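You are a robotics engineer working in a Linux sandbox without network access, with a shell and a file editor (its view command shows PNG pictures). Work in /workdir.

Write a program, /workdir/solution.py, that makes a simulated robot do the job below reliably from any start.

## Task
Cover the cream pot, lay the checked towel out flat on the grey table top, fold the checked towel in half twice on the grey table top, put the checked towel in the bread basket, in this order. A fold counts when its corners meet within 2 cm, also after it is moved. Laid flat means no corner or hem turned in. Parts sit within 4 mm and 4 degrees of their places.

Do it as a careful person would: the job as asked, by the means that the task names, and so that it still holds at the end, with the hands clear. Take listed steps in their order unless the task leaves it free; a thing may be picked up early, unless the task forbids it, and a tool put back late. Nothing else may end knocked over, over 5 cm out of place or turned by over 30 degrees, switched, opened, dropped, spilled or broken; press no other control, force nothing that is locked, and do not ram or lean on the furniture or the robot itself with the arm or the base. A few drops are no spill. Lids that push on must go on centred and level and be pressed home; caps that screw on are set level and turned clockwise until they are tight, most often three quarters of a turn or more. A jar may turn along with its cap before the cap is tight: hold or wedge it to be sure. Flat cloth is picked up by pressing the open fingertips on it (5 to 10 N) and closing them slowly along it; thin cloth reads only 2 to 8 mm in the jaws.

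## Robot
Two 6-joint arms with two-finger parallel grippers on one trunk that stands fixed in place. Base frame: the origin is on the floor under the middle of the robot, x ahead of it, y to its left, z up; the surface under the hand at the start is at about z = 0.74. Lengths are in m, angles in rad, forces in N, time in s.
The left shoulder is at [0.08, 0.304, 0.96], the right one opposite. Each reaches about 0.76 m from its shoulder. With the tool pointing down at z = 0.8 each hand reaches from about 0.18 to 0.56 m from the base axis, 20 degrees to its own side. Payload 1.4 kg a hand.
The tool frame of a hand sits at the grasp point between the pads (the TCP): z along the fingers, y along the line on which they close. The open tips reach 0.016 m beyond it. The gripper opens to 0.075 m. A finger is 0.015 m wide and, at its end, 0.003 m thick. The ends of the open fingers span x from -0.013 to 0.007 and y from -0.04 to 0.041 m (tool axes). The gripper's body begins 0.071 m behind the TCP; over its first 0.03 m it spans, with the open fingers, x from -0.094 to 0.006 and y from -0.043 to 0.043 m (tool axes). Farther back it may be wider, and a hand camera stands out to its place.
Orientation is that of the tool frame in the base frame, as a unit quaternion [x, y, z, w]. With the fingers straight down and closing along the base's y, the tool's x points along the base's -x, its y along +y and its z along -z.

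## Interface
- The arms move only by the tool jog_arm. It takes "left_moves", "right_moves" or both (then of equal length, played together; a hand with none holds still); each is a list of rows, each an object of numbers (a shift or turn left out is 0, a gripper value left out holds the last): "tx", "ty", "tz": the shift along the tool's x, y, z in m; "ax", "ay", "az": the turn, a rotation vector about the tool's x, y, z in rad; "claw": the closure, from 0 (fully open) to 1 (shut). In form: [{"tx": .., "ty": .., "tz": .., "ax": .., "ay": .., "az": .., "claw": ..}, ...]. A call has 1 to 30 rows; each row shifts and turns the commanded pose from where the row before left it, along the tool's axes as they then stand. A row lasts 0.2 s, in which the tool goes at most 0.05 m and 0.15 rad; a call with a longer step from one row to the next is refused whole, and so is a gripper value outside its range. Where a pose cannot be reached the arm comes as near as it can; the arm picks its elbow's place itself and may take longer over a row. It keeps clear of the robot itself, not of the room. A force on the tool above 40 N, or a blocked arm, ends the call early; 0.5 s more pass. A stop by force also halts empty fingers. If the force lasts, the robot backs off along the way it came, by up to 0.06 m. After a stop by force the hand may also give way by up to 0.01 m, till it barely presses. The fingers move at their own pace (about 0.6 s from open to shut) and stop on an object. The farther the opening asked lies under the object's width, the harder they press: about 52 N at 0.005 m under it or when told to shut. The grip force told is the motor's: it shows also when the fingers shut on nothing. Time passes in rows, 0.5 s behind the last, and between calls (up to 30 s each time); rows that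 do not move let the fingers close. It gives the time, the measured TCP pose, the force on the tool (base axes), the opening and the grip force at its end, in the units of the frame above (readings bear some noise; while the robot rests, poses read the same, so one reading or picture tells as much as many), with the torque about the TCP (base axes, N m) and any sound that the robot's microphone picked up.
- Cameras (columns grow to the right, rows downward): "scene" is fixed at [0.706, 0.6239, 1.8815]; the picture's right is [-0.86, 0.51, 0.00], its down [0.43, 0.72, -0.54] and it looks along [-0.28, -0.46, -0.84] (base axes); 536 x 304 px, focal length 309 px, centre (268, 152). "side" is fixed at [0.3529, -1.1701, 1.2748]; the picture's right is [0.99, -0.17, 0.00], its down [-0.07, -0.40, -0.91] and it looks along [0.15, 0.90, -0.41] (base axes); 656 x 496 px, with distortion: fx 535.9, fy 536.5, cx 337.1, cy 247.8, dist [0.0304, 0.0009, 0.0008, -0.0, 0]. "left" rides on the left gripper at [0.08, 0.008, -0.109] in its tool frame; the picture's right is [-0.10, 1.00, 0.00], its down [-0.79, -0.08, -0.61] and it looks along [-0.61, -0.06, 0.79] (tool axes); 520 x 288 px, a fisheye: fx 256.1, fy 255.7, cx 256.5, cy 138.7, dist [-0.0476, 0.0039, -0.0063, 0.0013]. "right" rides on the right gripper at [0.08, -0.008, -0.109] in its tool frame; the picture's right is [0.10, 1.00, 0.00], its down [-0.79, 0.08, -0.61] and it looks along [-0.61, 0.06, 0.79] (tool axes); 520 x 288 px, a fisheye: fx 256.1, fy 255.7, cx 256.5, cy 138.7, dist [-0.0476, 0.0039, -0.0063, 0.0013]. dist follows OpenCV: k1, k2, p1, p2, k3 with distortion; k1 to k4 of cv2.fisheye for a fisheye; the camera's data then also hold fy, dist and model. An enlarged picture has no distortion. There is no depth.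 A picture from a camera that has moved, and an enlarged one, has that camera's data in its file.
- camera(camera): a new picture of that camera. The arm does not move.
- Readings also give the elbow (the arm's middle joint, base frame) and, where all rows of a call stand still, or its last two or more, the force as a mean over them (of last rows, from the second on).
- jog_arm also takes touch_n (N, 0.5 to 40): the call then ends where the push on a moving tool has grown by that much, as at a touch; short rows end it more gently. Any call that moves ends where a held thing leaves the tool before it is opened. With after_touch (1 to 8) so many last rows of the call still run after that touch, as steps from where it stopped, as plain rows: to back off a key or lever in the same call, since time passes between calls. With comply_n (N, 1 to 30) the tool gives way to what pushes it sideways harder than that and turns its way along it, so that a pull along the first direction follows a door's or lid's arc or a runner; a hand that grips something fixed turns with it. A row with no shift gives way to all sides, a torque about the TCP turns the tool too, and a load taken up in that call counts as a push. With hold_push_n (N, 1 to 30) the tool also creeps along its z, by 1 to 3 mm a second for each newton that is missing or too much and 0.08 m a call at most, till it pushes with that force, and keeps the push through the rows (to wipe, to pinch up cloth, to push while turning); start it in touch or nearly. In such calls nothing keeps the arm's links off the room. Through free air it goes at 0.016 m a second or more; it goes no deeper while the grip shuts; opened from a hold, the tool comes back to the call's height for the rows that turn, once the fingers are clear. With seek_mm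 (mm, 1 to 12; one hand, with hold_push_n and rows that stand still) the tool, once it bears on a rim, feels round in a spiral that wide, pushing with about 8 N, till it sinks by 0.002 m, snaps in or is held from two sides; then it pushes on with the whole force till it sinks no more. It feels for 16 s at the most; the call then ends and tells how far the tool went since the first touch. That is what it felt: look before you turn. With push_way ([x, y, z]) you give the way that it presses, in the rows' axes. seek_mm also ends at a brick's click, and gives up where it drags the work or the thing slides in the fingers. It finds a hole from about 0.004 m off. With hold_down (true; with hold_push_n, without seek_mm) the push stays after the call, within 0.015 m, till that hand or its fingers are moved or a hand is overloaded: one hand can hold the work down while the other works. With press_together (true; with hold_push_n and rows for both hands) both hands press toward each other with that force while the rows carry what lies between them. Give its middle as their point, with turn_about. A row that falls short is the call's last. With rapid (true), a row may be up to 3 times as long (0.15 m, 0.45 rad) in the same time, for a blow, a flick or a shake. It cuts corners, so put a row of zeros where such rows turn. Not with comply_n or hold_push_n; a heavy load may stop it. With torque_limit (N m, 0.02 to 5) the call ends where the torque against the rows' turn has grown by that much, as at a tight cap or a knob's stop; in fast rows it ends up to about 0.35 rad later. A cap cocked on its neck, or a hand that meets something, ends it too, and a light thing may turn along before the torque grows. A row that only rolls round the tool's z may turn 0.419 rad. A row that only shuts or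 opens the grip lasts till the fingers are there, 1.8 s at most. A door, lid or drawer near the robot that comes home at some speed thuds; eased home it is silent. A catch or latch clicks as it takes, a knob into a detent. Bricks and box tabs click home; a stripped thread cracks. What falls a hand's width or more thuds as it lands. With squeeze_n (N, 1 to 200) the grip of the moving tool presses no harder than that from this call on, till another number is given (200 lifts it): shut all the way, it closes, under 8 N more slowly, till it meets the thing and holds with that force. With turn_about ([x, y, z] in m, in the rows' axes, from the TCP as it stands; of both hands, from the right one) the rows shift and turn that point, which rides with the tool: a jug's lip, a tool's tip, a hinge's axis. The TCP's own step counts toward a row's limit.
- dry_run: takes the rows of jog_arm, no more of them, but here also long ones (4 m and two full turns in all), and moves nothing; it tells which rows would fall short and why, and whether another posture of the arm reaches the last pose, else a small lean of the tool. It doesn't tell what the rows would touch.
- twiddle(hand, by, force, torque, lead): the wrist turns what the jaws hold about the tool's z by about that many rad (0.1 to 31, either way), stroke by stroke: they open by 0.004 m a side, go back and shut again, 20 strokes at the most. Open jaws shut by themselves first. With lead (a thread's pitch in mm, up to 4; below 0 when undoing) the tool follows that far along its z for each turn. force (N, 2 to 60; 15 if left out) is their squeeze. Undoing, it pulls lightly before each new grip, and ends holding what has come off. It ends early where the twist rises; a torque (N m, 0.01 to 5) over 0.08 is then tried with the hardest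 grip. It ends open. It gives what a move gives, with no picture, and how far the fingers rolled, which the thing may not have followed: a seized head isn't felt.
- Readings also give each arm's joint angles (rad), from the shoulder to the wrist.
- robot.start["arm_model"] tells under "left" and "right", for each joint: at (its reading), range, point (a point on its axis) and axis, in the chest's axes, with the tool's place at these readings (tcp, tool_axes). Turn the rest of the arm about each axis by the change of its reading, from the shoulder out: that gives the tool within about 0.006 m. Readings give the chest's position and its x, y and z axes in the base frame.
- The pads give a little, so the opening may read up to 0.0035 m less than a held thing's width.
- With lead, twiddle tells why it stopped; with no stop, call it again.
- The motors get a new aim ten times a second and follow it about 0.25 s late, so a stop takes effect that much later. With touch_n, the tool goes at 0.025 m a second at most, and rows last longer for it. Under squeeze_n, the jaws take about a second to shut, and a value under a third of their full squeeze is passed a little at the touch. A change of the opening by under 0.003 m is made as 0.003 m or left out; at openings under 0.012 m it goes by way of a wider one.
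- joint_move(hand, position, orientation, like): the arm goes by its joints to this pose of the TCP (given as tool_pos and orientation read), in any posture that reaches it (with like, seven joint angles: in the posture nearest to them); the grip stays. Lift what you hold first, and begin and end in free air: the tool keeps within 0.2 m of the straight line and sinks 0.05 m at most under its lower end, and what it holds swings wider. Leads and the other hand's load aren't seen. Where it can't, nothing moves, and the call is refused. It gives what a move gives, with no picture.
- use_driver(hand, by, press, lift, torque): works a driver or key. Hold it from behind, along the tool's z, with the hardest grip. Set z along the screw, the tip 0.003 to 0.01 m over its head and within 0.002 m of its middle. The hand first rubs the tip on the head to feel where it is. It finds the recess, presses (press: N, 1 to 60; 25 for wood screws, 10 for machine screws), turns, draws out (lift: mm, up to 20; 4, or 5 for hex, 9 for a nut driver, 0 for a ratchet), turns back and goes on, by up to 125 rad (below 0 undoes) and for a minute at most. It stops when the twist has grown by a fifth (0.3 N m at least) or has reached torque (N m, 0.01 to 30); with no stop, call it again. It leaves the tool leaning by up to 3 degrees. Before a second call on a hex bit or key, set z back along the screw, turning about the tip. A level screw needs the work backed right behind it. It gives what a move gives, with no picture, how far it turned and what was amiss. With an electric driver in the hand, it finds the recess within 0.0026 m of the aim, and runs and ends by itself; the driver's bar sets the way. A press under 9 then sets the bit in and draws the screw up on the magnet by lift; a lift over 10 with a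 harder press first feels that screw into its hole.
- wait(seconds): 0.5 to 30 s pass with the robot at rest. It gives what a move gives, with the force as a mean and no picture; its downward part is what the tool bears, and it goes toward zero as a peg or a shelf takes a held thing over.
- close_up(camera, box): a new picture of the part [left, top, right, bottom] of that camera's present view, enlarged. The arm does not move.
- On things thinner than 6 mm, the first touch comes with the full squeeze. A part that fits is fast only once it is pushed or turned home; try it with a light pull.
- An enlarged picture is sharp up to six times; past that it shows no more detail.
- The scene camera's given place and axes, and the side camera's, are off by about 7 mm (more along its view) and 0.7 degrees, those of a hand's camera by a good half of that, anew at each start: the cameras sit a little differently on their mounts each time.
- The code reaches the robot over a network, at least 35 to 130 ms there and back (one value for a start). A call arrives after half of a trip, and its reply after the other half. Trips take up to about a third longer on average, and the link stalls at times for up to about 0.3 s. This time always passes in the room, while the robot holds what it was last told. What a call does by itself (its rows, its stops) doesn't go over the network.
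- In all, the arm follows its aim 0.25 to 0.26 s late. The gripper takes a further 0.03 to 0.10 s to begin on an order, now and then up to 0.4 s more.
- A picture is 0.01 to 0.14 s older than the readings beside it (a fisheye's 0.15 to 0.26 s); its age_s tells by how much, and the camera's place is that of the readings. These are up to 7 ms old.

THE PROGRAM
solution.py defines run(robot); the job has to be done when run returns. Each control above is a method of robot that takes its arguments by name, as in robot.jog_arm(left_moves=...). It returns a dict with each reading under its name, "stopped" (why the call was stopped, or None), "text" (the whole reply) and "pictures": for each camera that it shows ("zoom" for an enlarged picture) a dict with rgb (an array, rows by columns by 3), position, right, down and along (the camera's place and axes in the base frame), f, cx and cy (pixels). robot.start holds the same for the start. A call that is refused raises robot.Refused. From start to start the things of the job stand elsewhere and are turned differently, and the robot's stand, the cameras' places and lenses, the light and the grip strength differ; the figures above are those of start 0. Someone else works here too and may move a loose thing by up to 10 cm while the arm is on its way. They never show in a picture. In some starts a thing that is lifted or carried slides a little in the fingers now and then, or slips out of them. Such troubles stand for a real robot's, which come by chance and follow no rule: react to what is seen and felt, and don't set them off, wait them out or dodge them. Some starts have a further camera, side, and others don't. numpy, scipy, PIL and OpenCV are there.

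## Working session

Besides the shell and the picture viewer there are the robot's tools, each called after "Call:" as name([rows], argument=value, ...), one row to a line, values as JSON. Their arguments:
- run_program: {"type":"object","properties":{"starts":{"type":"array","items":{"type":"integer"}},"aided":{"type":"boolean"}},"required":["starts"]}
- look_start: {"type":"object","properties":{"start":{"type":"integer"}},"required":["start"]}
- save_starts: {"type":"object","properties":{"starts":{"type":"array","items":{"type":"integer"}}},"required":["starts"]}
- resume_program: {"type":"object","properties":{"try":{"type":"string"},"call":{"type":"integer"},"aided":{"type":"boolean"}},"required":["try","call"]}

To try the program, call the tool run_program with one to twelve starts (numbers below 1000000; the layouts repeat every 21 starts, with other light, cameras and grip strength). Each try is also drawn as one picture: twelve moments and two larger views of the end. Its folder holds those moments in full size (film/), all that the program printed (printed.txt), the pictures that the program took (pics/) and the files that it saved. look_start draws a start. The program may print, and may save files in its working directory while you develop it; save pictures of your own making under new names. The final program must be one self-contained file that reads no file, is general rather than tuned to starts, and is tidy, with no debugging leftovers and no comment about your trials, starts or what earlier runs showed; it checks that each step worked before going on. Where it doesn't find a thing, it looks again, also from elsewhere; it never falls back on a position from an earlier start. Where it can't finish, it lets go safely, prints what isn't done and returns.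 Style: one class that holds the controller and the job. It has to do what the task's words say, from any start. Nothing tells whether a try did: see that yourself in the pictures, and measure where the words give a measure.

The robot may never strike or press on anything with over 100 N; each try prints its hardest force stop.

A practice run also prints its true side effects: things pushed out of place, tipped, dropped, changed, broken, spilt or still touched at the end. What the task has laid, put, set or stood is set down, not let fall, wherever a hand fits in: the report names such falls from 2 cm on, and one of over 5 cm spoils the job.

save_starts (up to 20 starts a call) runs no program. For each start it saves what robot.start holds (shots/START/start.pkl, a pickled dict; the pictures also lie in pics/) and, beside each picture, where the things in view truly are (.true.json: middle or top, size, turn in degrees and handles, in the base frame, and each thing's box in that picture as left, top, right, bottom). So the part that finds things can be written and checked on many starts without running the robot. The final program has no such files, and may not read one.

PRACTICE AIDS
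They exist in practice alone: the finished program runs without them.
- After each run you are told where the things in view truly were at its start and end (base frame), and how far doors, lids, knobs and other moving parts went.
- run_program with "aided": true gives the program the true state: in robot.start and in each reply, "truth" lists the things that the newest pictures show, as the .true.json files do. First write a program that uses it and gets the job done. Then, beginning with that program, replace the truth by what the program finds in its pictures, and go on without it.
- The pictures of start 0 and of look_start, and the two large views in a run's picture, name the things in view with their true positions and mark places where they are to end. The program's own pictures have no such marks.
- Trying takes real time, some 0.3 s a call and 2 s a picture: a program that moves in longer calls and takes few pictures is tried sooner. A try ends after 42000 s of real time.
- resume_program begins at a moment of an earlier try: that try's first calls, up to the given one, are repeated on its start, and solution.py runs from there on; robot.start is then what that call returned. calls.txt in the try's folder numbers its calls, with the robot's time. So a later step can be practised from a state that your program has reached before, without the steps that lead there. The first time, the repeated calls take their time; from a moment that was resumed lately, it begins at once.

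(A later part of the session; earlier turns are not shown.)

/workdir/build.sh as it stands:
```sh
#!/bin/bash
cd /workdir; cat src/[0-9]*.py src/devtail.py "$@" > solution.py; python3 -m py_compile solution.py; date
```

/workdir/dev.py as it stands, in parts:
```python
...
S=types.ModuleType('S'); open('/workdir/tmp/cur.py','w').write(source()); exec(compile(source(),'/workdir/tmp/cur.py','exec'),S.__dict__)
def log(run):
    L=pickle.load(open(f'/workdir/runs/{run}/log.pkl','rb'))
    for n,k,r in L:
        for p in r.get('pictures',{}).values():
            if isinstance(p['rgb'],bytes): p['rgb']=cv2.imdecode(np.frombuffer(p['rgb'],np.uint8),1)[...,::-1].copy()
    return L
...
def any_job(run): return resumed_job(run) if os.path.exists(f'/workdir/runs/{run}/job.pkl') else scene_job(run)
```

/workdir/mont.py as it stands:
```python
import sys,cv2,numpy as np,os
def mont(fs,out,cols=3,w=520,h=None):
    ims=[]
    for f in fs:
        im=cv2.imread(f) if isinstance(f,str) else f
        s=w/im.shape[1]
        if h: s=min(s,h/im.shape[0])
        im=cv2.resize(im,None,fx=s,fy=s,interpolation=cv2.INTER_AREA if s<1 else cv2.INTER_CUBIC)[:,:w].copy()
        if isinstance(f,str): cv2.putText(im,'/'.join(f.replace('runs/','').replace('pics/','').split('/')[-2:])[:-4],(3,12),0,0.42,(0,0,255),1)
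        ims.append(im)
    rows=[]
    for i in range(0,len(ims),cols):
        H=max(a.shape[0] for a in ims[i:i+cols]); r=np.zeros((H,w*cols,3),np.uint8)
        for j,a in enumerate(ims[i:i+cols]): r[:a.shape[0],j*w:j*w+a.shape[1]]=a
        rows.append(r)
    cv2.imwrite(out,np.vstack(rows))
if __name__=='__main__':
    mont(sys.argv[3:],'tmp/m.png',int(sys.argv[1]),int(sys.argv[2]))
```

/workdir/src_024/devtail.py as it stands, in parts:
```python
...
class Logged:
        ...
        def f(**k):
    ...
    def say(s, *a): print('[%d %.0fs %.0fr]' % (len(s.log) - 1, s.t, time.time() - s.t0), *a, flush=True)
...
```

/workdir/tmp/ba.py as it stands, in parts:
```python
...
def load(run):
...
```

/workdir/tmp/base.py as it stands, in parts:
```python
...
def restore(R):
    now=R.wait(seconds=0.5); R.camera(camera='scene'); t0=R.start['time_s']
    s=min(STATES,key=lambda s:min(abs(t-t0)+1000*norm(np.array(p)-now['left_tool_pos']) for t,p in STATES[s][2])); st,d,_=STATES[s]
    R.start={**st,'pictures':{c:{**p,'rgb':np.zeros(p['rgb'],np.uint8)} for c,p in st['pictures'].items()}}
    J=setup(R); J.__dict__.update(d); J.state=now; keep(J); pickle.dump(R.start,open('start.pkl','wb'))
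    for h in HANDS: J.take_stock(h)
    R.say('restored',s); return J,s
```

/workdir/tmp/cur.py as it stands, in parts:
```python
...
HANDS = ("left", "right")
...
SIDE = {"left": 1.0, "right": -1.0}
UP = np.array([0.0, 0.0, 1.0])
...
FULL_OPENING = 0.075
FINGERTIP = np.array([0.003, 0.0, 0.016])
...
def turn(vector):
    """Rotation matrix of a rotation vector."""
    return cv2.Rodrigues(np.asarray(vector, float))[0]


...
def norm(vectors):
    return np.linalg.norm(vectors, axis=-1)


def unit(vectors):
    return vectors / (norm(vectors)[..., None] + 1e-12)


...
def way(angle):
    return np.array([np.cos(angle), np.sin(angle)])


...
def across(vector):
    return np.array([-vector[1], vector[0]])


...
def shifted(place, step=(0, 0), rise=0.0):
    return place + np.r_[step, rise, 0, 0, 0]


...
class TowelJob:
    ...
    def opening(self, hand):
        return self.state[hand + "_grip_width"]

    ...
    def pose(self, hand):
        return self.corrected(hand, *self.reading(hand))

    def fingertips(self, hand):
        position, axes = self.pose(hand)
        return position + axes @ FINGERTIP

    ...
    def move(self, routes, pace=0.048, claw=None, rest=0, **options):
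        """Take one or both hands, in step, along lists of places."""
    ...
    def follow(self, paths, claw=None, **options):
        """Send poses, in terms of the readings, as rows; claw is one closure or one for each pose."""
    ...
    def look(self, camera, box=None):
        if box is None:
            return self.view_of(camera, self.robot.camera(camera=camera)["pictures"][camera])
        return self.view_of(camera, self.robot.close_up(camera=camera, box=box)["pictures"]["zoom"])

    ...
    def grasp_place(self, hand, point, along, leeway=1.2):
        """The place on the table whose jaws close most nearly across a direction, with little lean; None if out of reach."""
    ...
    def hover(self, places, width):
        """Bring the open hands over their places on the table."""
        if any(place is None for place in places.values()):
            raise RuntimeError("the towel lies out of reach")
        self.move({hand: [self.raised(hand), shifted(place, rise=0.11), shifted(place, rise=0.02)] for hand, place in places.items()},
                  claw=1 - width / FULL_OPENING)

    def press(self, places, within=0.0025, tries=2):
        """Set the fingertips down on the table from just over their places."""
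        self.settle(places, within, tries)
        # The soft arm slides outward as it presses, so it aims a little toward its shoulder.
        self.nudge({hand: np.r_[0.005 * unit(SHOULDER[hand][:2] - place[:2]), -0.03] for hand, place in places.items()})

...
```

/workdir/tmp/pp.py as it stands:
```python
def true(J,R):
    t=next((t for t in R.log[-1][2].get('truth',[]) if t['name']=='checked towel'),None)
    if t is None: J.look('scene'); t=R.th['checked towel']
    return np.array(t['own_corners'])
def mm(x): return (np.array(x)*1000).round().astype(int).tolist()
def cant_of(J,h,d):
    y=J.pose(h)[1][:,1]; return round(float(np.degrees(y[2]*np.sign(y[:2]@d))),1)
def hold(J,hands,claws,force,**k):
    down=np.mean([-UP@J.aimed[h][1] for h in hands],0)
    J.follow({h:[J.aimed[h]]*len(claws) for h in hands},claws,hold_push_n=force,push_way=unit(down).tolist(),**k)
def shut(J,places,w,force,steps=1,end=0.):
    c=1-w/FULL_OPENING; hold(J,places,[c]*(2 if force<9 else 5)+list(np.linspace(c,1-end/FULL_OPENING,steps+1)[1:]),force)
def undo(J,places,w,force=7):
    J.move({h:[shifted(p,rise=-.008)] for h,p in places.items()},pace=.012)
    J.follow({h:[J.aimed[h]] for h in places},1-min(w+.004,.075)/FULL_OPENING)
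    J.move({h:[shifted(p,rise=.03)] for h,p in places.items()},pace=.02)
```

```bash
cd /workdir
cat tmp/z.py dev.py; python3 - <<'E'
import pickle
L=pickle.load(open('/workdir/runs/029_start96/log.pkl','rb'))
print([(i,k.get('camera')) for i,(n,k,r) in enumerate(L) if n in('camera','close_up')])
E
```

```text
"""raw pictures: z.py RUN COLS s:calls (a call means the latest picture at or before it)"""
import sys; sys.path.insert(0,'.')
from dev import *
ims=[]; cols=int(sys.argv[2])
for a in sys.argv[3:]:
    s,ii=a.split(':'); L=log(f'{sys.argv[1]}_start{s}')
    for i in map(int,ii.split(',')):
        j=max(q for q in range(1,i+1) if L[q][0] in('camera','close_up')); P=L[j][2]['pictures']; p=P.get('zoom') or P[L[j][1]['camera']]
        im=p['rgb'][...,::-1].copy(); ims.append(label(im,f"{s}:{j} {L[j][1]['camera']}"))
os.path.exists('tmp/m.png') and os.remove('tmp/m.png'); mont(ims,'tmp/m.png',cols,1560//cols)
"""offline helpers"""
import glob,pickle,json,sys,os,types,numpy as np,cv2
from mont import mont
np.set_printoptions(precision=4,suppress=True,linewidth=200)
def source(): return ''.join(open(f).read() for f in sorted(glob.glob('/workdir/src/[0-9]*.py')))
S=types.ModuleType('S'); open('/workdir/tmp/cur.py','w').write(source()); exec(compile(source(),'/workdir/tmp/cur.py','exec'),S.__dict__)
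def log(run):
    L=pickle.load(open(f'/workdir/runs/{run}/log.pkl','rb'))
    for n,k,r in L:
        for p in r.get('pictures',{}).values():
            if isinstance(p['rgb'],bytes): p['rgb']=cv2.imdecode(np.frombuffer(p['rgb'],np.uint8),1)[...,::-1].copy()
    return L
def job(start): return S.TowelJob(types.SimpleNamespace(start=start,Refused=ValueError))
def truth(s):
    th={}
    for f in glob.glob(f'/workdir/shots/{s%21}/pics/*.true.json')+glob.glob(f'/workdir/shots/{s%21+21}/pics/*.true.json'):
        for t in json.load(open(f))['things']: th[t['name']]=t
    return th
def rect(c,size,yaw,z):
    a=np.radians(yaw); R=np.array([[np.cos(a),-np.sin(a)],[np.sin(a),np.cos(a)]])
    C=np.array([[-1,-1],[1,-1],[1,1],[-1,1],[-1,-1]])*np.array(size[:2])/2@R.T+c[:2]
    P=np.vstack([np.linspace(C[i],C[i+1],40) for i in range(4)]); return np.c_[P,np.full(len(P),z)]
def draw(v,pts=(),k=1,col=(0,0,255),r=1,im=None):
    if im is None: im=cv2.resize(v['rgb'][...,::-1],None,fx=k,fy=k,interpolation=cv2.INTER_CUBIC).copy()
    for P in pts:
        for u in S.project(v,np.reshape(P,(-1,3))):
            if abs(u).max()<1e4: cv2.circle(im,(int((u[0]+.5)*k),int((u[1]+.5)*k)),r,col,-1)
    return im
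def outlines(th):
    a=np.linspace(0,6.3,40); c=th['sour cream pot']['centre']; T=th['grey table top']; B=th['basket']; Sb=th['serving board']
    return np.c_[c[0]+.037*np.cos(a),c[1]+.037*np.sin(a),a*0+.803],rect(T['top'],T['size'],T['yaw'],.74),rect(B['top'],[.235,.305],B['yaw']+90,.785),rect(Sb['centre'],Sb['size'],Sb['yaw'],.748)
def replay(run):
    """job with calibration and all views {call: view}"""
    L=log(run); J=job(L[0][2]); V={}
    for i,(n,k,r) in enumerate(L):
        if 'left_tool_pos' in r: J.state=r
        if n in('camera','close_up'): V[i]=J.view_of(k['camera'],r['pictures'].get('zoom') or r['pictures'][k['camera']])
    f=f'/workdir/runs/{run}/cal.pkl'
    if os.path.exists(f): J.joint_error,J.base_error,J.mount=pickle.load(open(f,'rb'))
    else:
        J.calibrate([v for v in V.values() if v['camera'] in S.HANDS and v.get('model')=='fisheye'][:12 if run<'014' else 16]); pickle.dump((J.joint_error,J.base_error,J.mount),open(f,'wb'))
    for v in V.values():
        if v['camera'] in S.HANDS: J.locate(v)
    return J,V,L
def heat(x,lo,hi): return cv2.applyColorMap(np.clip((np.nan_to_num(x,nan=lo)-lo)/(hi-lo)*255,0,255).astype(np.uint8),cv2.COLORMAP_JET)
def show_towel(t,k=2,pts=(),box=None,dots=()):
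    im=np.clip(np.exp(t.colours)*140,0,255).astype(np.uint8)[...,::-1]*t.seen[...,None]
    c=t.points.mean(0); lo,hi=(np.array([c[0]-.23,c[1]-.33]),np.array([c[0]+.23,c[1]+.33])) if box is None else map(np.array,box)
    i0=np.maximum(((lo-S.GRID[0,0])/S.CELL).astype(int),0); i1=((hi-S.GRID[0,0])/S.CELL).astype(int)
    cut=lambda a:cv2.resize(a[i0[0]:i1[0],i0[1]:i1[1]],None,fx=k,fy=k,interpolation=cv2.INTER_LINEAR)
    im=cut(im.astype(np.uint8)).copy(); m=cut(t.mask.astype(np.uint8)*255)>127; im[m^S.ndimage.binary_erosion(m)]=(0,255,255)
    px=lambda p:tuple((((np.array(p[:2])-S.GRID[0,0])/S.CELL-i0+.5)*k).astype(int)[::-1].tolist())
    for c in t.corners: cv2.circle(im,px(c.tip),4,(0,0,255),1); cv2.line(im,px(c.tip),px(c.tip+c.inward*.025),(0,0,255),2)
    for p in pts: cv2.drawMarker(im,px(p),(0,255,0),cv2.MARKER_TILTED_CROSS,9,2)
    for p in dots: cv2.circle(im,px(p),4,(255,0,255),-1)
    return im[::-1,::-1].copy()
def scene_job(run):
    J,V,L=replay(run); th={}
    for n,k,r in L:
        for t in r.get('truth',[]): th.setdefault(t['name'],t)
    T=th['grey table top']; J.table_middle=np.array(T['top'][:2]); J.table_turn=np.radians(T['yaw']+90); J.note=lambda *a:None
    J.pot=np.r_[J.spot(.05,.305),.803,0,0]; J.lid=J.pot.copy(); J.board_edge=.003
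    B=th['basket']; J.basket=np.r_[B['top'][:2],np.radians(B['yaw']+90)]; J.centre=np.clip(J.on_table(np.array([.4,0]))[1],0.26,0.345)
    a=J.basket[2]-J.table_turn; J.basket_edge=J.on_table(J.basket)[1]+abs(np.sin(a))*0.15+np.cos(a)*0.1175
    return J,V,L
def corners_at(L,i):
    for n,k,r in L[i::-1]:
        for t in r.get('truth',[]):
            if t['name']=='checked towel': return np.array(t['own_corners'])
    return []
def towel_at(J,V,L,i,**k):
    """map from the hand views that end at or just before call i"""
    j=max(q for q in V if q<=i and V[q]['camera'] in S.HANDS); hv=lambda q:q in V and V[q]['camera'] in S.HANDS; vs=[V[j]]+([V[q] for q in (j-1,j-3,j-4) if hv(q)] if hv(j-1) else [])
    t=J.towel_in(vs); return t,corners_at(L,j)
def label(im,s): cv2.putText(im,s,(3,14),0,0.5,(0,255,0),1); return im
def resumed_job(run):
    """job and views of a run that saved job.pkl (resumed or not)"""
    L=log(run); f=f'/workdir/runs/{run}/start.pkl'; J=job(pickle.load(open(f,'rb')) if os.path.exists(f) else L[0][2]); J.__dict__.update(pickle.load(open(f'/workdir/runs/{run}/job.pkl','rb'))); J.note=lambda *a:None; V={}
    for i,(n,k,r) in enumerate(L):
        if 'left_tool_pos' in r: J.state=r
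        if n in('camera','close_up'): V[i]=J.view_of(k['camera'],r['pictures'].get('zoom') or r['pictures'][k['camera']])
    return J,V,L
def any_job(run): return resumed_job(run) if os.path.exists(f'/workdir/runs/{run}/job.pkl') else scene_job(run)
[(2, 'scene'), (9, 'left'), (10, 'right'), (20, 'left'), (21, 'right'), (31, 'left'), (32, 'right'), (41, 'left'), (42, 'right'), (51, 'left'), (52, 'right'), (62, 'left'), (63, 'right'), (72, 'left'), (73, 'right'), (82, 'left'), (83, 'right'), (93, 'left'), (94, 'right'), (104, 'left'), (105, 'right'), (114, 'left'), (115, 'right')]
```

```bash
cd /workdir && export OMP_NUM_THREADS=1 && python3 tmp/z.py 029 3 96:9,10,20,21,31,32,62,63,104,105,114,115
```

```text
(no output)
```

View /workdir/tmp/m.png

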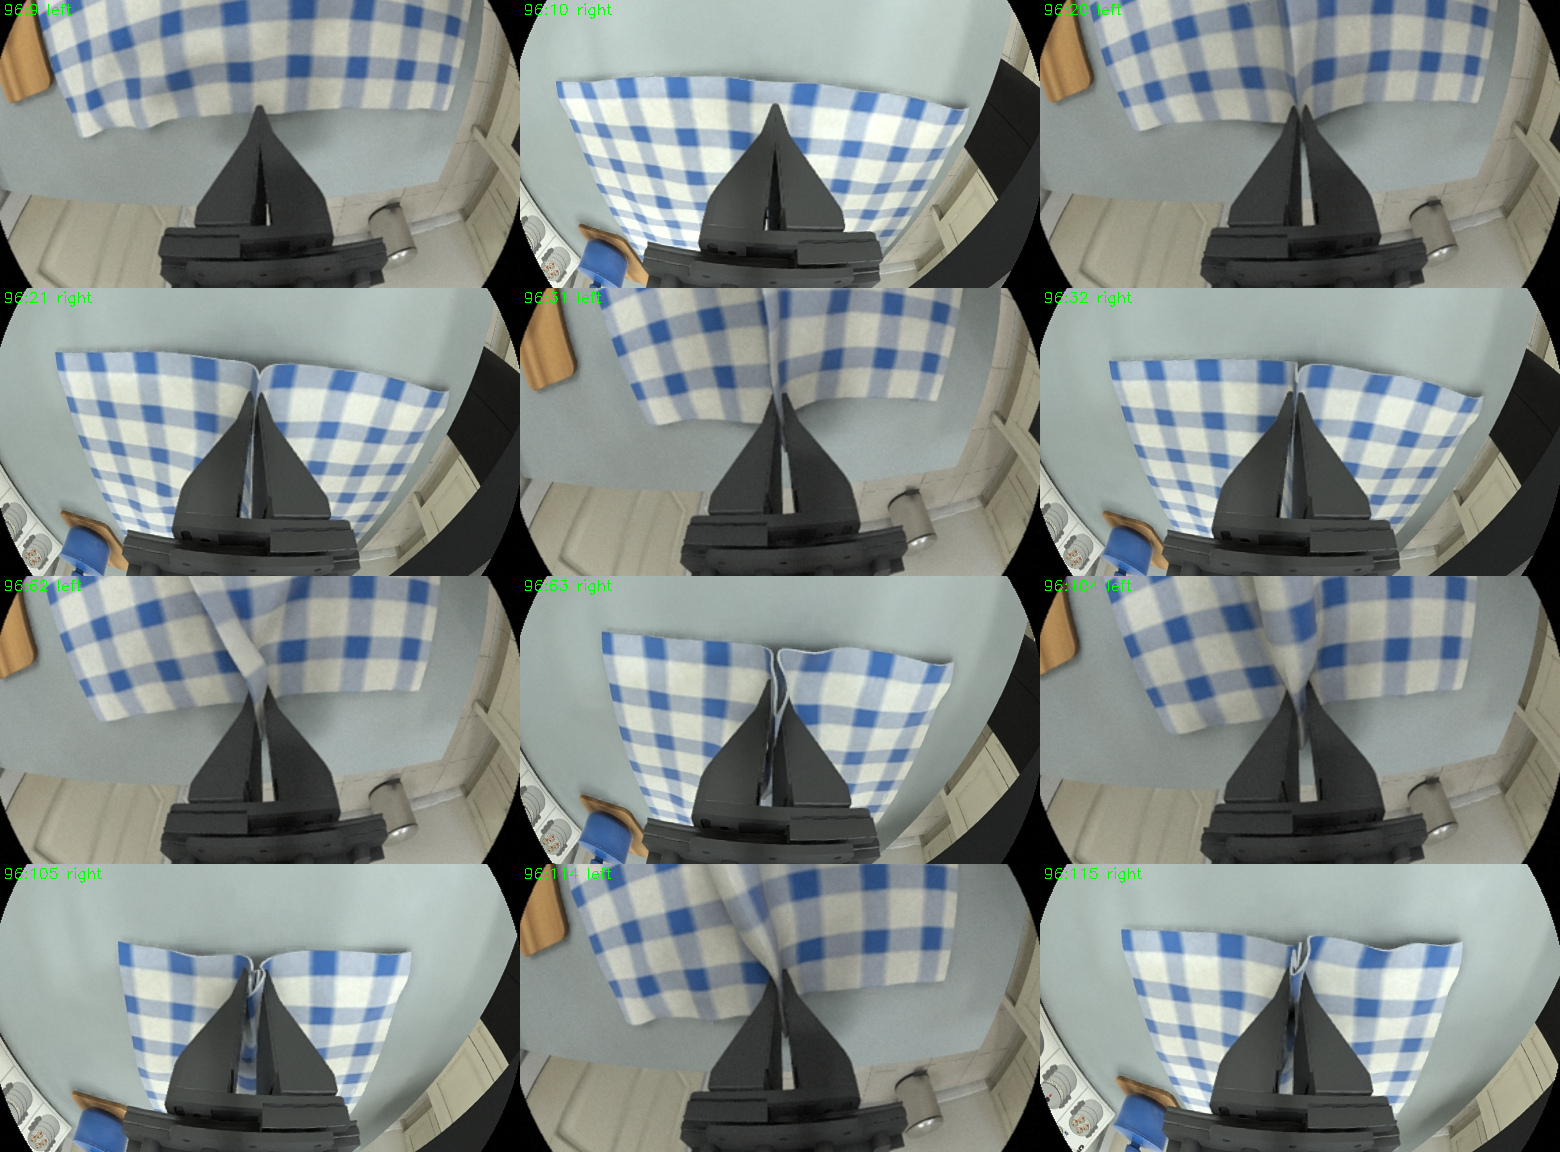

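```bash
cd /workdir && export OMP_NUM_THREADS=1 && cat tmp/a3.py; cat > tmp/a4.py <<'E'
import sys; sys.path.insert(0,'.')
from dev import *
J,V,L=any_job(sys.argv[1]); X=S.way(J.table_turn)
for i,(n,k,r) in enumerate(L):
    if n=='jog_arm' and 'hold_push_n' in k:
        p=next(q[2] for q in L[i-1::-1] if 'left_tool_pos' in q[2])
        for h in S.HANDS:
            if h+'_moves' not in k: continue
            o=[]
            for s in (p,r):
                J.state=s; y=J.pose(h)[1][:,1]; f=J.fingertips(h)
                o.append(f"z {1000*(f[2]-.74):5.1f} cant {np.degrees(y[2]*np.sign(y[:2]@X)):5.1f} F {np.round(s[h+'_force'],0)} T {np.round(s[h+'_ft_torque'],2)} w {1000*s[h+'_grip_width']:4.1f} gf {s[h+'_grip_force']}")
            print(i,h[0],k['hold_push_n'],' | '.join(o))
print(L[29][2]['text'])
E
python3 tmp/a4.py 029_start96
```

```text
import sys,re; sys.path.insert(0,'.')
from dev import *
np.set_printoptions(precision=1,suppress=True)
def tw(r): return next((t for t in r.get('truth',[]) if t['name']=='checked towel'),None)
for run,js in (('028_start86',(313,322,351,353)),('028_start89',(253,262,291,293)),('028_start90',(347,356,392,394)),('024_start69',(204,205)),('016_start43',(205,206)),('015_start7',(131,132))):
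    J,V,L=any_job(run)
    for j in range(js[0]-1,js[-1]+1):
        n,k,r=L[j]
        if n!='jog_arm' or not('hold_push_n' in k): continue
        q=max(i for i in range(j) if L[i][0]=='jog_arm')
        for h in S.HANDS:
            if h+'_moves' not in k: continue
            o=[]
            for i in (q,j):
                J.state=L[i][2]; ax=J.pose(h)[1]; y=ax[:,1]*np.sign(ax[0,1] if abs(ax[0,1])>.5 else ax[1,1]); o+=[f"cant {np.degrees(y[2]):.1f} lean {np.degrees(ax[2,0]):.1f} z {1000*(J.fingertips(h)[2]-.74):.1f} F {np.array(J.state[h+'_force'])} T {np.array(J.state[h+'_ft_torque']).round(2).tolist()}"]
            print(run[4:],j,h[0],*o,sep=' | ')
        print('      moved',((np.array(tw(r)['own_corners'])-tw(L[q][2])['own_corners'])[:,:2]*1000).round().astype(int).tolist(),'at',(np.array(tw(r)['own_corners'])[:,:2]*100).round().astype(int).tolist()) if tw(r) and tw(L[q][2]) else 0
7 l 7 z   0.8 cant   0.7 F [-0.  1. 10.] T [ 0.04  0.24 -0.01] w 34.6 gf 0.6 | z   0.7 cant   0.2 F [-1.  1.  7.] T [ 0.    0.06 -0.01] w  0.0 gf 34.3
7 r 7 z   1.1 cant   0.5 F [-2. -1.  7.] T [0.06 0.11 0.  ] w 32.0 gf 0.3 | z   0.9 cant   0.4 F [0. 1. 9.] T [-0.04  0.06  0.01] w  0.0 gf 39.3
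18 l 7 z   0.8 cant  -0.2 F [-0.  1. 10.] T [ 0.    0.3  -0.02] w 49.9 gf 0.0 | z   0.7 cant  -0.6 F [-0.  0.  8.] T [0.06 0.08 0.01] w  2.9 gf 7.8
18 r 7 z   1.6 cant   0.7 F [-0.  1.  7.] T [-0.09  0.2   0.01] w 49.9 gf 0.1 | z   0.9 cant   0.8 F [-2.  0.  8.] T [-0.03 -0.01 -0.03] w  2.2 gf 51.3
29 l 7 z   0.7 cant  -0.3 F [-1.  1. 11.] T [ 0.06  0.41 -0.06] w 74.9 gf 0.0 | z   0.7 cant   0.2 F [-0.  2.  8.] T [0.07 0.04 0.03] w  2.6 gf 51.1
29 r 7 z   2.0 cant   0.6 F [1. 1. 6.] T [-0.01  0.29 -0.04] w 74.9 gf 0.2 | z   2.9 cant   1.1 F [-2.  0.  8.] T [ 0.04 -0.07  0.04] w  7.0 gf 17.5
39 l 15 z   1.7 cant   1.4 F [ 0. -1.  7.] T [0.   0.12 0.04] w 33.6 gf 0.0 | z   0.1 cant   1.0 F [-3.  0. 15.] T [0.08 0.1  0.03] w  2.6 gf 50.7
39 r 15 z   1.4 cant   0.7 F [-0. -2.  6.] T [0.03 0.13 0.01] w 34.2 gf 0.1 | z  -0.2 cant   1.0 F [-4. -3. 16.] T [-0.02  0.04 -0.01] w  2.6 gf 51.0
49 l 15 z   1.5 cant   0.8 F [-0.  0.  9.] T [0.   0.29 0.02] w 50.6 gf 0.1 | z  -0.3 cant   1.9 F [-3. -1. 16.] T [0.06 0.05 0.02] w  3.2 gf 7.9
49 r 15 z   2.0 cant   1.1 F [-2. -1.  4.] T [ 0.    0.12 -0.02] w 50.6 gf 0.0 | z  -0.4 cant   1.0 F [-5. -2. 16.] T [-0.04  0.14 -0.02] w  2.2 gf 51.2
60 l 15 z   1.7 cant   0.6 F [0. 0. 8.] T [ 0.02  0.3  -0.01] w 74.9 gf 0.0 | z  -0.0 cant   0.1 F [-4. -1. 15.] T [0.06 0.04 0.04] w  2.6 gf 51.5
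60 r 15 z   1.7 cant   0.2 F [1. 1. 6.] T [-0.01  0.26  0.  ] w 74.9 gf 0.0 | z  -0.3 cant   0.9 F [-3. -2. 16.] T [0.01 0.06 0.04] w  2.6 gf 46.8
70 l 7 z   1.2 cant   0.5 F [0. 2. 8.] T [ 0.02  0.35 -0.03] w 74.9 gf 0.2 | z   0.6 cant  -0.2 F [-0.  1.  8.] T [0.03 0.06 0.02] w  3.2 gf 6.2
70 r 7 z   3.6 cant   1.2 F [ 0. -0.  1.] T [-0.01  0.01 -0.02] w 74.6 gf 0.0 | z   1.3 cant   1.5 F [-2. -2.  9.] T [0.02 0.02 0.03] w  4.2 gf 50.9
80 l 7 z   0.4 cant  -1.1 F [1. 2. 6.] T [ 0.01  0.   -0.01] w 49.9 gf 0.0 | z   0.1 cant  -0.7 F [-1.  0.  9.] T [0.04 0.03 0.02] w  3.2 gf 7.1
80 r 7 z   1.0 cant  -1.4 F [-0.  1.  8.] T [ 0.02 -0.19 -0.01] w 49.9 gf 0.0 | z   0.8 cant  -0.9 F [-0.  0.  9.] T [-0.02 -0.03  0.01] w  9.3 gf 49.1
91 l 7 z   2.4 cant   2.6 F [2. 2. 6.] T [0.05 0.23 0.01] w 50.6 gf 0.1 | z   0.6 cant   3.2 F [-1. -0.  7.] T [0.04 0.   0.04] w  2.6 gf 48.0
91 r 7 z   2.5 cant   2.2 F [1. 3. 6.] T [-0.01  0.24 -0.04] w 50.6 gf 0.4 | z   1.2 cant   3.0 F [1. 2. 8.] T [-0.03  0.05  0.  ] w  4.2 gf 51.2
102 l 15 z   0.4 cant  -1.1 F [0. 1. 7.] T [0.04 0.08 0.01] w 74.9 gf 0.1 | z  -1.1 cant  -0.5 F [-3. -0. 16.] T [0.16 0.04 0.06] w  6.1 gf 39.9
102 r 15 z   0.9 cant  -1.1 F [-0.  1.  4.] T [ 0.03 -0.14  0.02] w 74.9 gf 0.0 | z  -1.3 cant  -0.5 F [-3. -1. 17.] T [0.04 0.11 0.01] w  7.7 gf 9.8
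112 l 15 z   3.3 cant   2.8 F [0. 0. 6.] T [ 0.05  0.28 -0.04] w 74.6 gf 0.0 | z  -0.3 cant   3.7 F [-3.  0. 16.] T [0.09 0.1  0.05] w  3.5 gf 6.2
112 r 15 z   6.0 cant   2.7 F [1. 0. 1.] T [-0.01  0.02  0.01] w 74.9 gf 0.1 | z  -1.0 cant   4.4 F [-4. -3. 16.] T [-0.01  0.14  0.01] w  3.8 gf 21.8
122 l 7 z   1.3 cant   0.2 F [-2. -0.  8.] T [ 0.02 -0.02  0.07] w 25.9 gf 0.1 | z   1.7 cant   1.1 F [0. 0. 9.] T [ 0.04  0.08 -0.03] w  0.0 gf 27.3
122 r 7 z   1.5 cant   0.2 F [4. 4. 4.] T [-0.05  0.06 -0.02] w 25.9 gf 0.2 | z   0.4 cant   0.4 F [-2. -0.  8.] T [ 0.05  0.06 -0.03] w  3.8 gf 20.4
time_s: 303.7
left_tool_pos: [0.3721, 0.4109, 0.7566]
left_orientation: [-0.691, 0.723, -0.009, 0.007]
left_force: [-0.1, 1.9, 8.1]
left_mean force: [-0.6, 0.72, 9.12]
left_ft_torque: [0.07, 0.04, 0.03]
left_grip_width: 0.0026
left_grip_force: 51.1
left_joint angles: [-0.466, 0.604, 0.0, 2.005, 0.515, 1.557, 1.059]
left_elbow: [0.212, 0.3761, 1.1768]
right_tool_pos: [0.374, -0.0174, 0.7636]
right_orientation: [0.716, -0.697, 0.023, -0.018]
right_force: [-1.9, 0.1, 8.3]
right_mean force: [-1.63, -0.79, 7.94]
right_ft_torque: [0.04, -0.07, 0.04]
right_grip_width: 0.007
right_grip_force: 17.5
right_joint angles: [0.824, 0.885, 0.0, 1.44, 0.782, 1.618, -0.773]
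right_elbow: [0.212, -0.1349, 1.1272]
left joints allow a turn about the tool's z of: [3.316, -0.873]
right joints allow a turn about the tool's z of: [2.967, -1.222]
chest position: [-0.0004, -0.0001, 0.9602]
chest axes: [[1.0, 0.0, 0.0003], [0.0, 1.0, 0.0001], [-0.0003, -0.0001, 1.0]]
```

```bash
cd /workdir && cat v.sh; cat >> tmp/pp.py <<'E'
def lever(J,h):
    """where the load bears, along the tool's y, from the fingertips' middle"""
    ax=J.pose(h)[1]; F=np.array(J.state[h+'_force'])@ax; T=np.array(J.state[h+'_ft_torque'])@ax
    return (T[0]+FINGERTIP[2]*F[1])/min(F[2],-3)
def roll(J,h,a):
    p,ax=J.aimed[h]; new=ax@turn([a,0,0]); return (p+(ax-new)@FINGERTIP,new)
def level(J,R,hands,w,force,n=4,gain=.018):
    c=1-w/FULL_OPENING; hold(J,hands,[c]*3,force)
    for _ in range(n):
        im={h:np.clip(lever(J,h)/(w/2+.002),-1,1) for h in hands}; R.say('  level',{h[0]:(round(im[h],2),J.state[h+'_force'][2],round(float(np.degrees(J.pose(h)[1][2,1])),1)) for h in hands})
        if max(map(abs,im.values()))<.3: break
        down=np.mean([-UP@J.aimed[h][1] for h in hands],0)
        J.follow({h:[roll(J,h,-gain*im[h]*(abs(im[h])>.15))]*2 for h in hands},hold_push_n=force,push_way=unit(down).tolist())
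E
cat > tmp/g2.py <<'E'
def experiment(R):
    J,s=restore(R); X=way(J.table_turn); Y=across(X); w,force=V['w'],V['f']
    C=true(J,R); o=np.argsort(C[:,1]); ends={'right':o[:2],'left':o[2:]}; ends={h:e[np.argsort(C[e,0])] for h,e in ends.items()}
    places={h:J.grasp_place(h,C[ends[h]].mean(0)[:2]-.014*SIDE[h]*Y,Y,.15) for h in HANDS}
    for h,p in places.items(): p[5]=.012*np.sign(np.sin(p[3]))
    J.hover(places,w); J.press(places,.0015,3); level(J,R,HANDS,w,force)
    C0=true(J,R); F0={h:J.fingertips(h) for h in HANDS}
    R.say('aim',{h:mm(F0[h][0]-C0[ends[h],0].mean()) for h in HANDS})
    def tell(tag):
        C1=true(J,R)
        R.say(tag,*[f"| {h[0]} w {J.opening(h)*1000:.1f} F {J.state[h+'_force']} lever {lever(J,h)*1000:.0f} z {(J.fingertips(h)[2]-.74)*1000:.1f} slide {mm(J.fingertips(h)[0]-F0[h][0])} moved {mm((C1-C0)[ends[h],0])} d {mm(norm(C1[ends[h]]-J.fingertips(h)))}" for h in HANDS])
    for ws in V['steps']:
        hold(J,HANDS,[1-x/FULL_OPENING for x in ws],force); tell('step')
        if V.get('pics'):
            for h in HANDS: J.look(h,[190,70,330,150])
    for r in (.03,.06):
        J.move({h:[shifted(p,rise=r)] for h,p in places.items()},pace=.02); tell('lift')
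    for h in HANDS: J.look(h)
E
cat > v.sh <<'E'
#!/bin/bash
cd /workdir; echo "V=$2" > tmp/v.py; ./build.sh tmp/st.py tmp/base.py tmp/pp.py tmp/v.py $1
E
./v.sh tmp/g2.py "dict(w=.05,f=9,steps=[[.043],[.036],[.029],[.022],[.014],[0]],pics=1)"
```

```text
#!/bin/bash
# v.sh EXP "dict": build with a variant
cd /workdir; echo "V=$2" > tmp/var.py; ./build.sh tmp/st.py tmp/base.py tmp/var.py $1
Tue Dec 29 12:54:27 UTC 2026
```

Call:
resume_program(try="028_start96", call=170, aided=true)

```text
start 96: the program ran to its end; ended at 287 s after 33 calls; force stops 0; side effects: br towel is still touched; picture: runs/030_start96/film.png
truly, at the start (base frame, m): sour cream lid middle [0.605, 0.341, 0.767], turned -136.0 degrees; checked towel middle [0.402, 0.345, 0.763], its own corners [[0.329, 0.272, 0.741], [0.31, 0.407, 0.745], [0.363, 0.37, 0.787], [0.438, 0.247, 0.776]], 21% lying open; grey table top top [0.535, -0.075, 0.74], turned -90.0 degrees; basket top [0.373, -0.435, 0.745], turned -82.0 degrees; serving board middle [0.585, 0.28, 0.744], turned -90.0 degrees; sour cream pot middle [0.585, 0.23, 0.775], turned -90.0 degrees
truly, at the end (base frame, m): sour cream lid middle [0.584, 0.228, 0.814], turned -149.0 degrees; checked towel middle [0.357, 0.188, 0.752], its own corners [[0.229, -0.053, 0.741], [0.221, 0.423, 0.741], [0.488, 0.429, 0.741], [0.494, -0.047, 0.741]], 81% lying open; grey table top top [0.535, -0.075, 0.74], turned -90.0 degrees; basket top [0.373, -0.435, 0.745], turned -82.0 degrees; serving board middle [0.585, 0.28, 0.744], turned -90.0 degrees; sour cream pot middle [0.585, 0.23, 0.775], turned -90.0 degrees; bread basket middle [0.373, -0.435, 0.762], turned -82.0 degrees
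```

```bash
cd /workdir; ls runs | tail -2; cat runs/030*/out.txt
```

```text
029_start96
030_start96
[2 262s 3r] restored 028_start96
[8 274s 41r]   level {'l': (np.float64(1.0), 9.9, -0.2), 'r': (np.float64(1.0), 8.1, 0.4)}
[9 275s 49r]   level {'l': (np.float64(0.74), 9.1, 0.3), 'r': (np.float64(0.6), 8.5, 0.5)}
[10 276s 56r]   level {'l': (np.float64(0.21), 9.8, 1.0), 'r': (np.float64(-0.43), 8.9, 1.0)}
[11 277s 64r]   level {'l': (np.float64(0.24), 9.9, 1.0), 'r': (np.float64(-0.05), 9.3, 1.0)}
[11 277s 64r] aim {'left': 4, 'right': -1}
[12 278s 79r] step | l w 43.2 F [-1.7, -0.3, 9.1] lever 1 z 0.3 slide 0 moved [1, -2] d [167, 157] | r w 42.9 F [-1.8, 0.0, 10.6] lever 14 z 0.7 slide 2 moved [2, -2] d [163, 162]
[15 279s 95r] step | l w 36.2 F [-2.0, -0.7, 11.3] lever 8 z 0.0 slide 2 moved [5, -3] d [164, 155] | r w 35.8 F [-2.1, -0.5, 10.6] lever 6 z 0.6 slide 2 moved [6, -5] d [159, 159]
[18 281s 113r] step | l w 29.4 F [-1.5, -0.4, 10.2] lever 9 z 0.0 slide 2 moved [9, -5] d [160, 153] | r w 29.1 F [-0.9, 1.3, 10.0] lever 12 z 0.4 slide 3 moved [10, -7] d [156, 156]
[21 282s 127r] step | l w 19.8 F [-3.5, -0.1, 11.1] lever -6 z 0.0 slide 2 moved [13, -9] d [156, 149] | r w 22.4 F [-1.4, -0.9, 10.9] lever 9 z 0.3 slide 3 moved [15, -10] d [152, 153]
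[24 283s 140r] step | l w 12.5 F [-0.5, 0.2, 10.5] lever 3 z 0.0 slide 2 moved [16, -13] d [153, 145] | r w 12.8 F [-1.0, 0.8, 10.3] lever 4 z 0.3 slide 3 moved [21, -13] d [146, 150]
[27 284s 157r] step | l w 2.2 F [-1.9, -0.1, 11.9] lever -0 z -0.2 slide 3 moved [15, -14] d [156, 143] | r w 2.2 F [-1.6, 0.6, 10.6] lever 0 z 0.3 slide 3 moved [23, -12] d [143, 152]
[30 286s 172r] lift | l w 2.2 F [0.9, 0.3, -1.6] lever 12 z 16.4 slide -5 moved [10, -23] d [153, 143] | r w 2.2 F [3.2, 1.6, -1.9] lever 11 z 8.8 slide -1 moved [20, -12] d [143, 155]
[31 287s 182r] lift | l w 2.2 F [-1.3, -0.9, -0.5] lever -24 z 54.5 slide -7 moved [16, -42] d [154, 136] | r w 2.2 F [0.0, 0.2, -1.8] lever -10 z 55.0 slide 1 moved [37, -26] d [139, 150]
[33 287s 185r] end
```

```bash
cd /workdir && export OMP_NUM_THREADS=1 && python3 tmp/z.py 030 4 96:13,16,19,22,25,28,32,14,17,20,23,26,29,33
```

```text
(no output)
```

View /workdir/tmp/m.png

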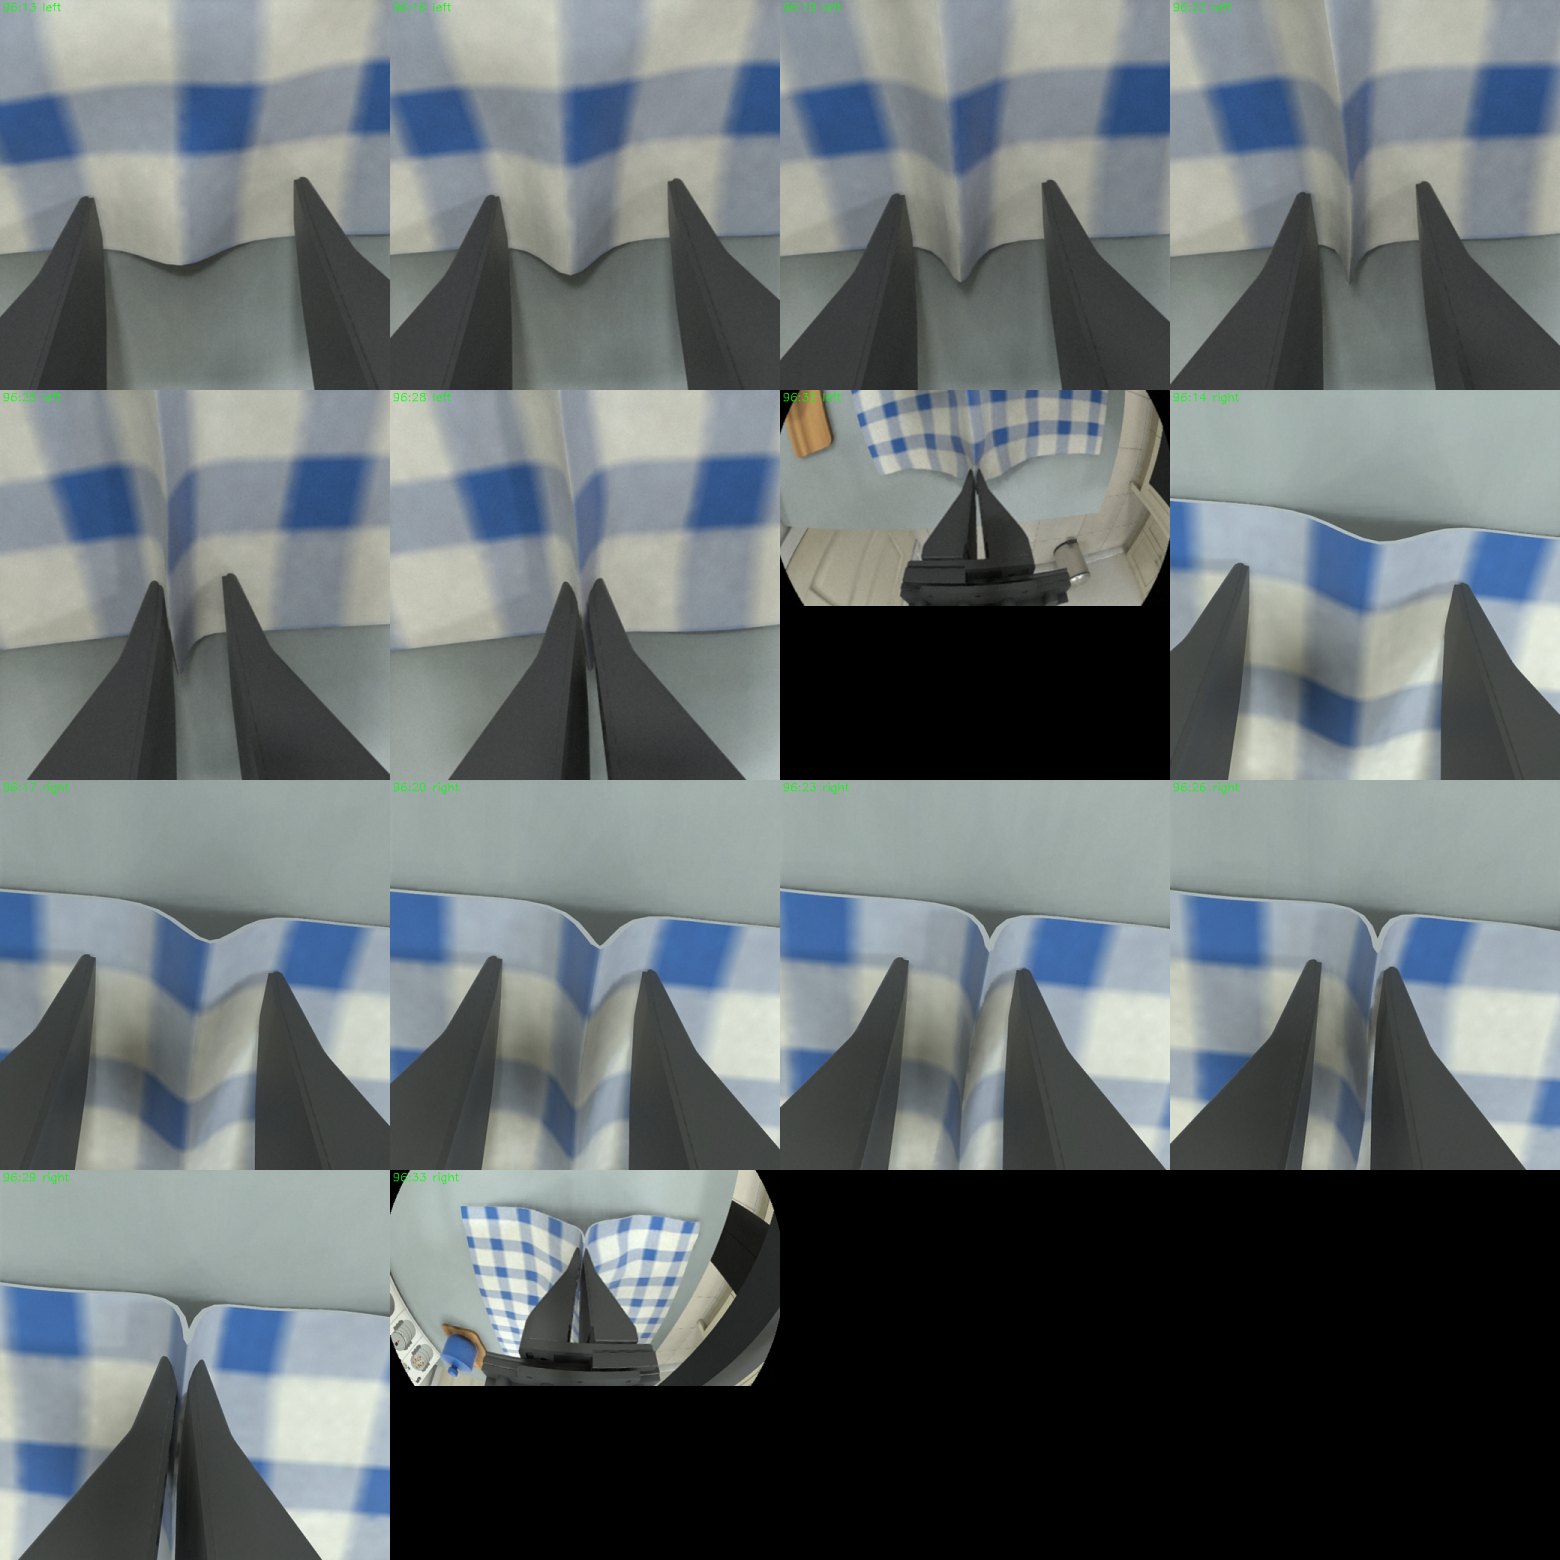

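```bash
cd /workdir && cp -r src src_028 && cat tmp/sub.py
```

```text
def sub(f,a,b):
    f='/workdir/src/'+f; s=open(f).read(); assert s.count(a)==1,(f,s.count(a),a); open(f,'w').write(s.replace(a,b))
def method(f,name,new):
    """replace a method (with decorators) by new text"""
    import re
    f='/workdir/src/'+f; s=open(f).read()
    m=re.search(r'(    @staticmethod\n)?    def '+name+r'\(.*?\n(?=    def |    @|    # ---|\Z)',s,re.S); assert m,name
    open(f,'w').write(s[:m.start()]+(new.strip('\n')+'\n\n' if new.strip() else '')+s[m.end():])
```

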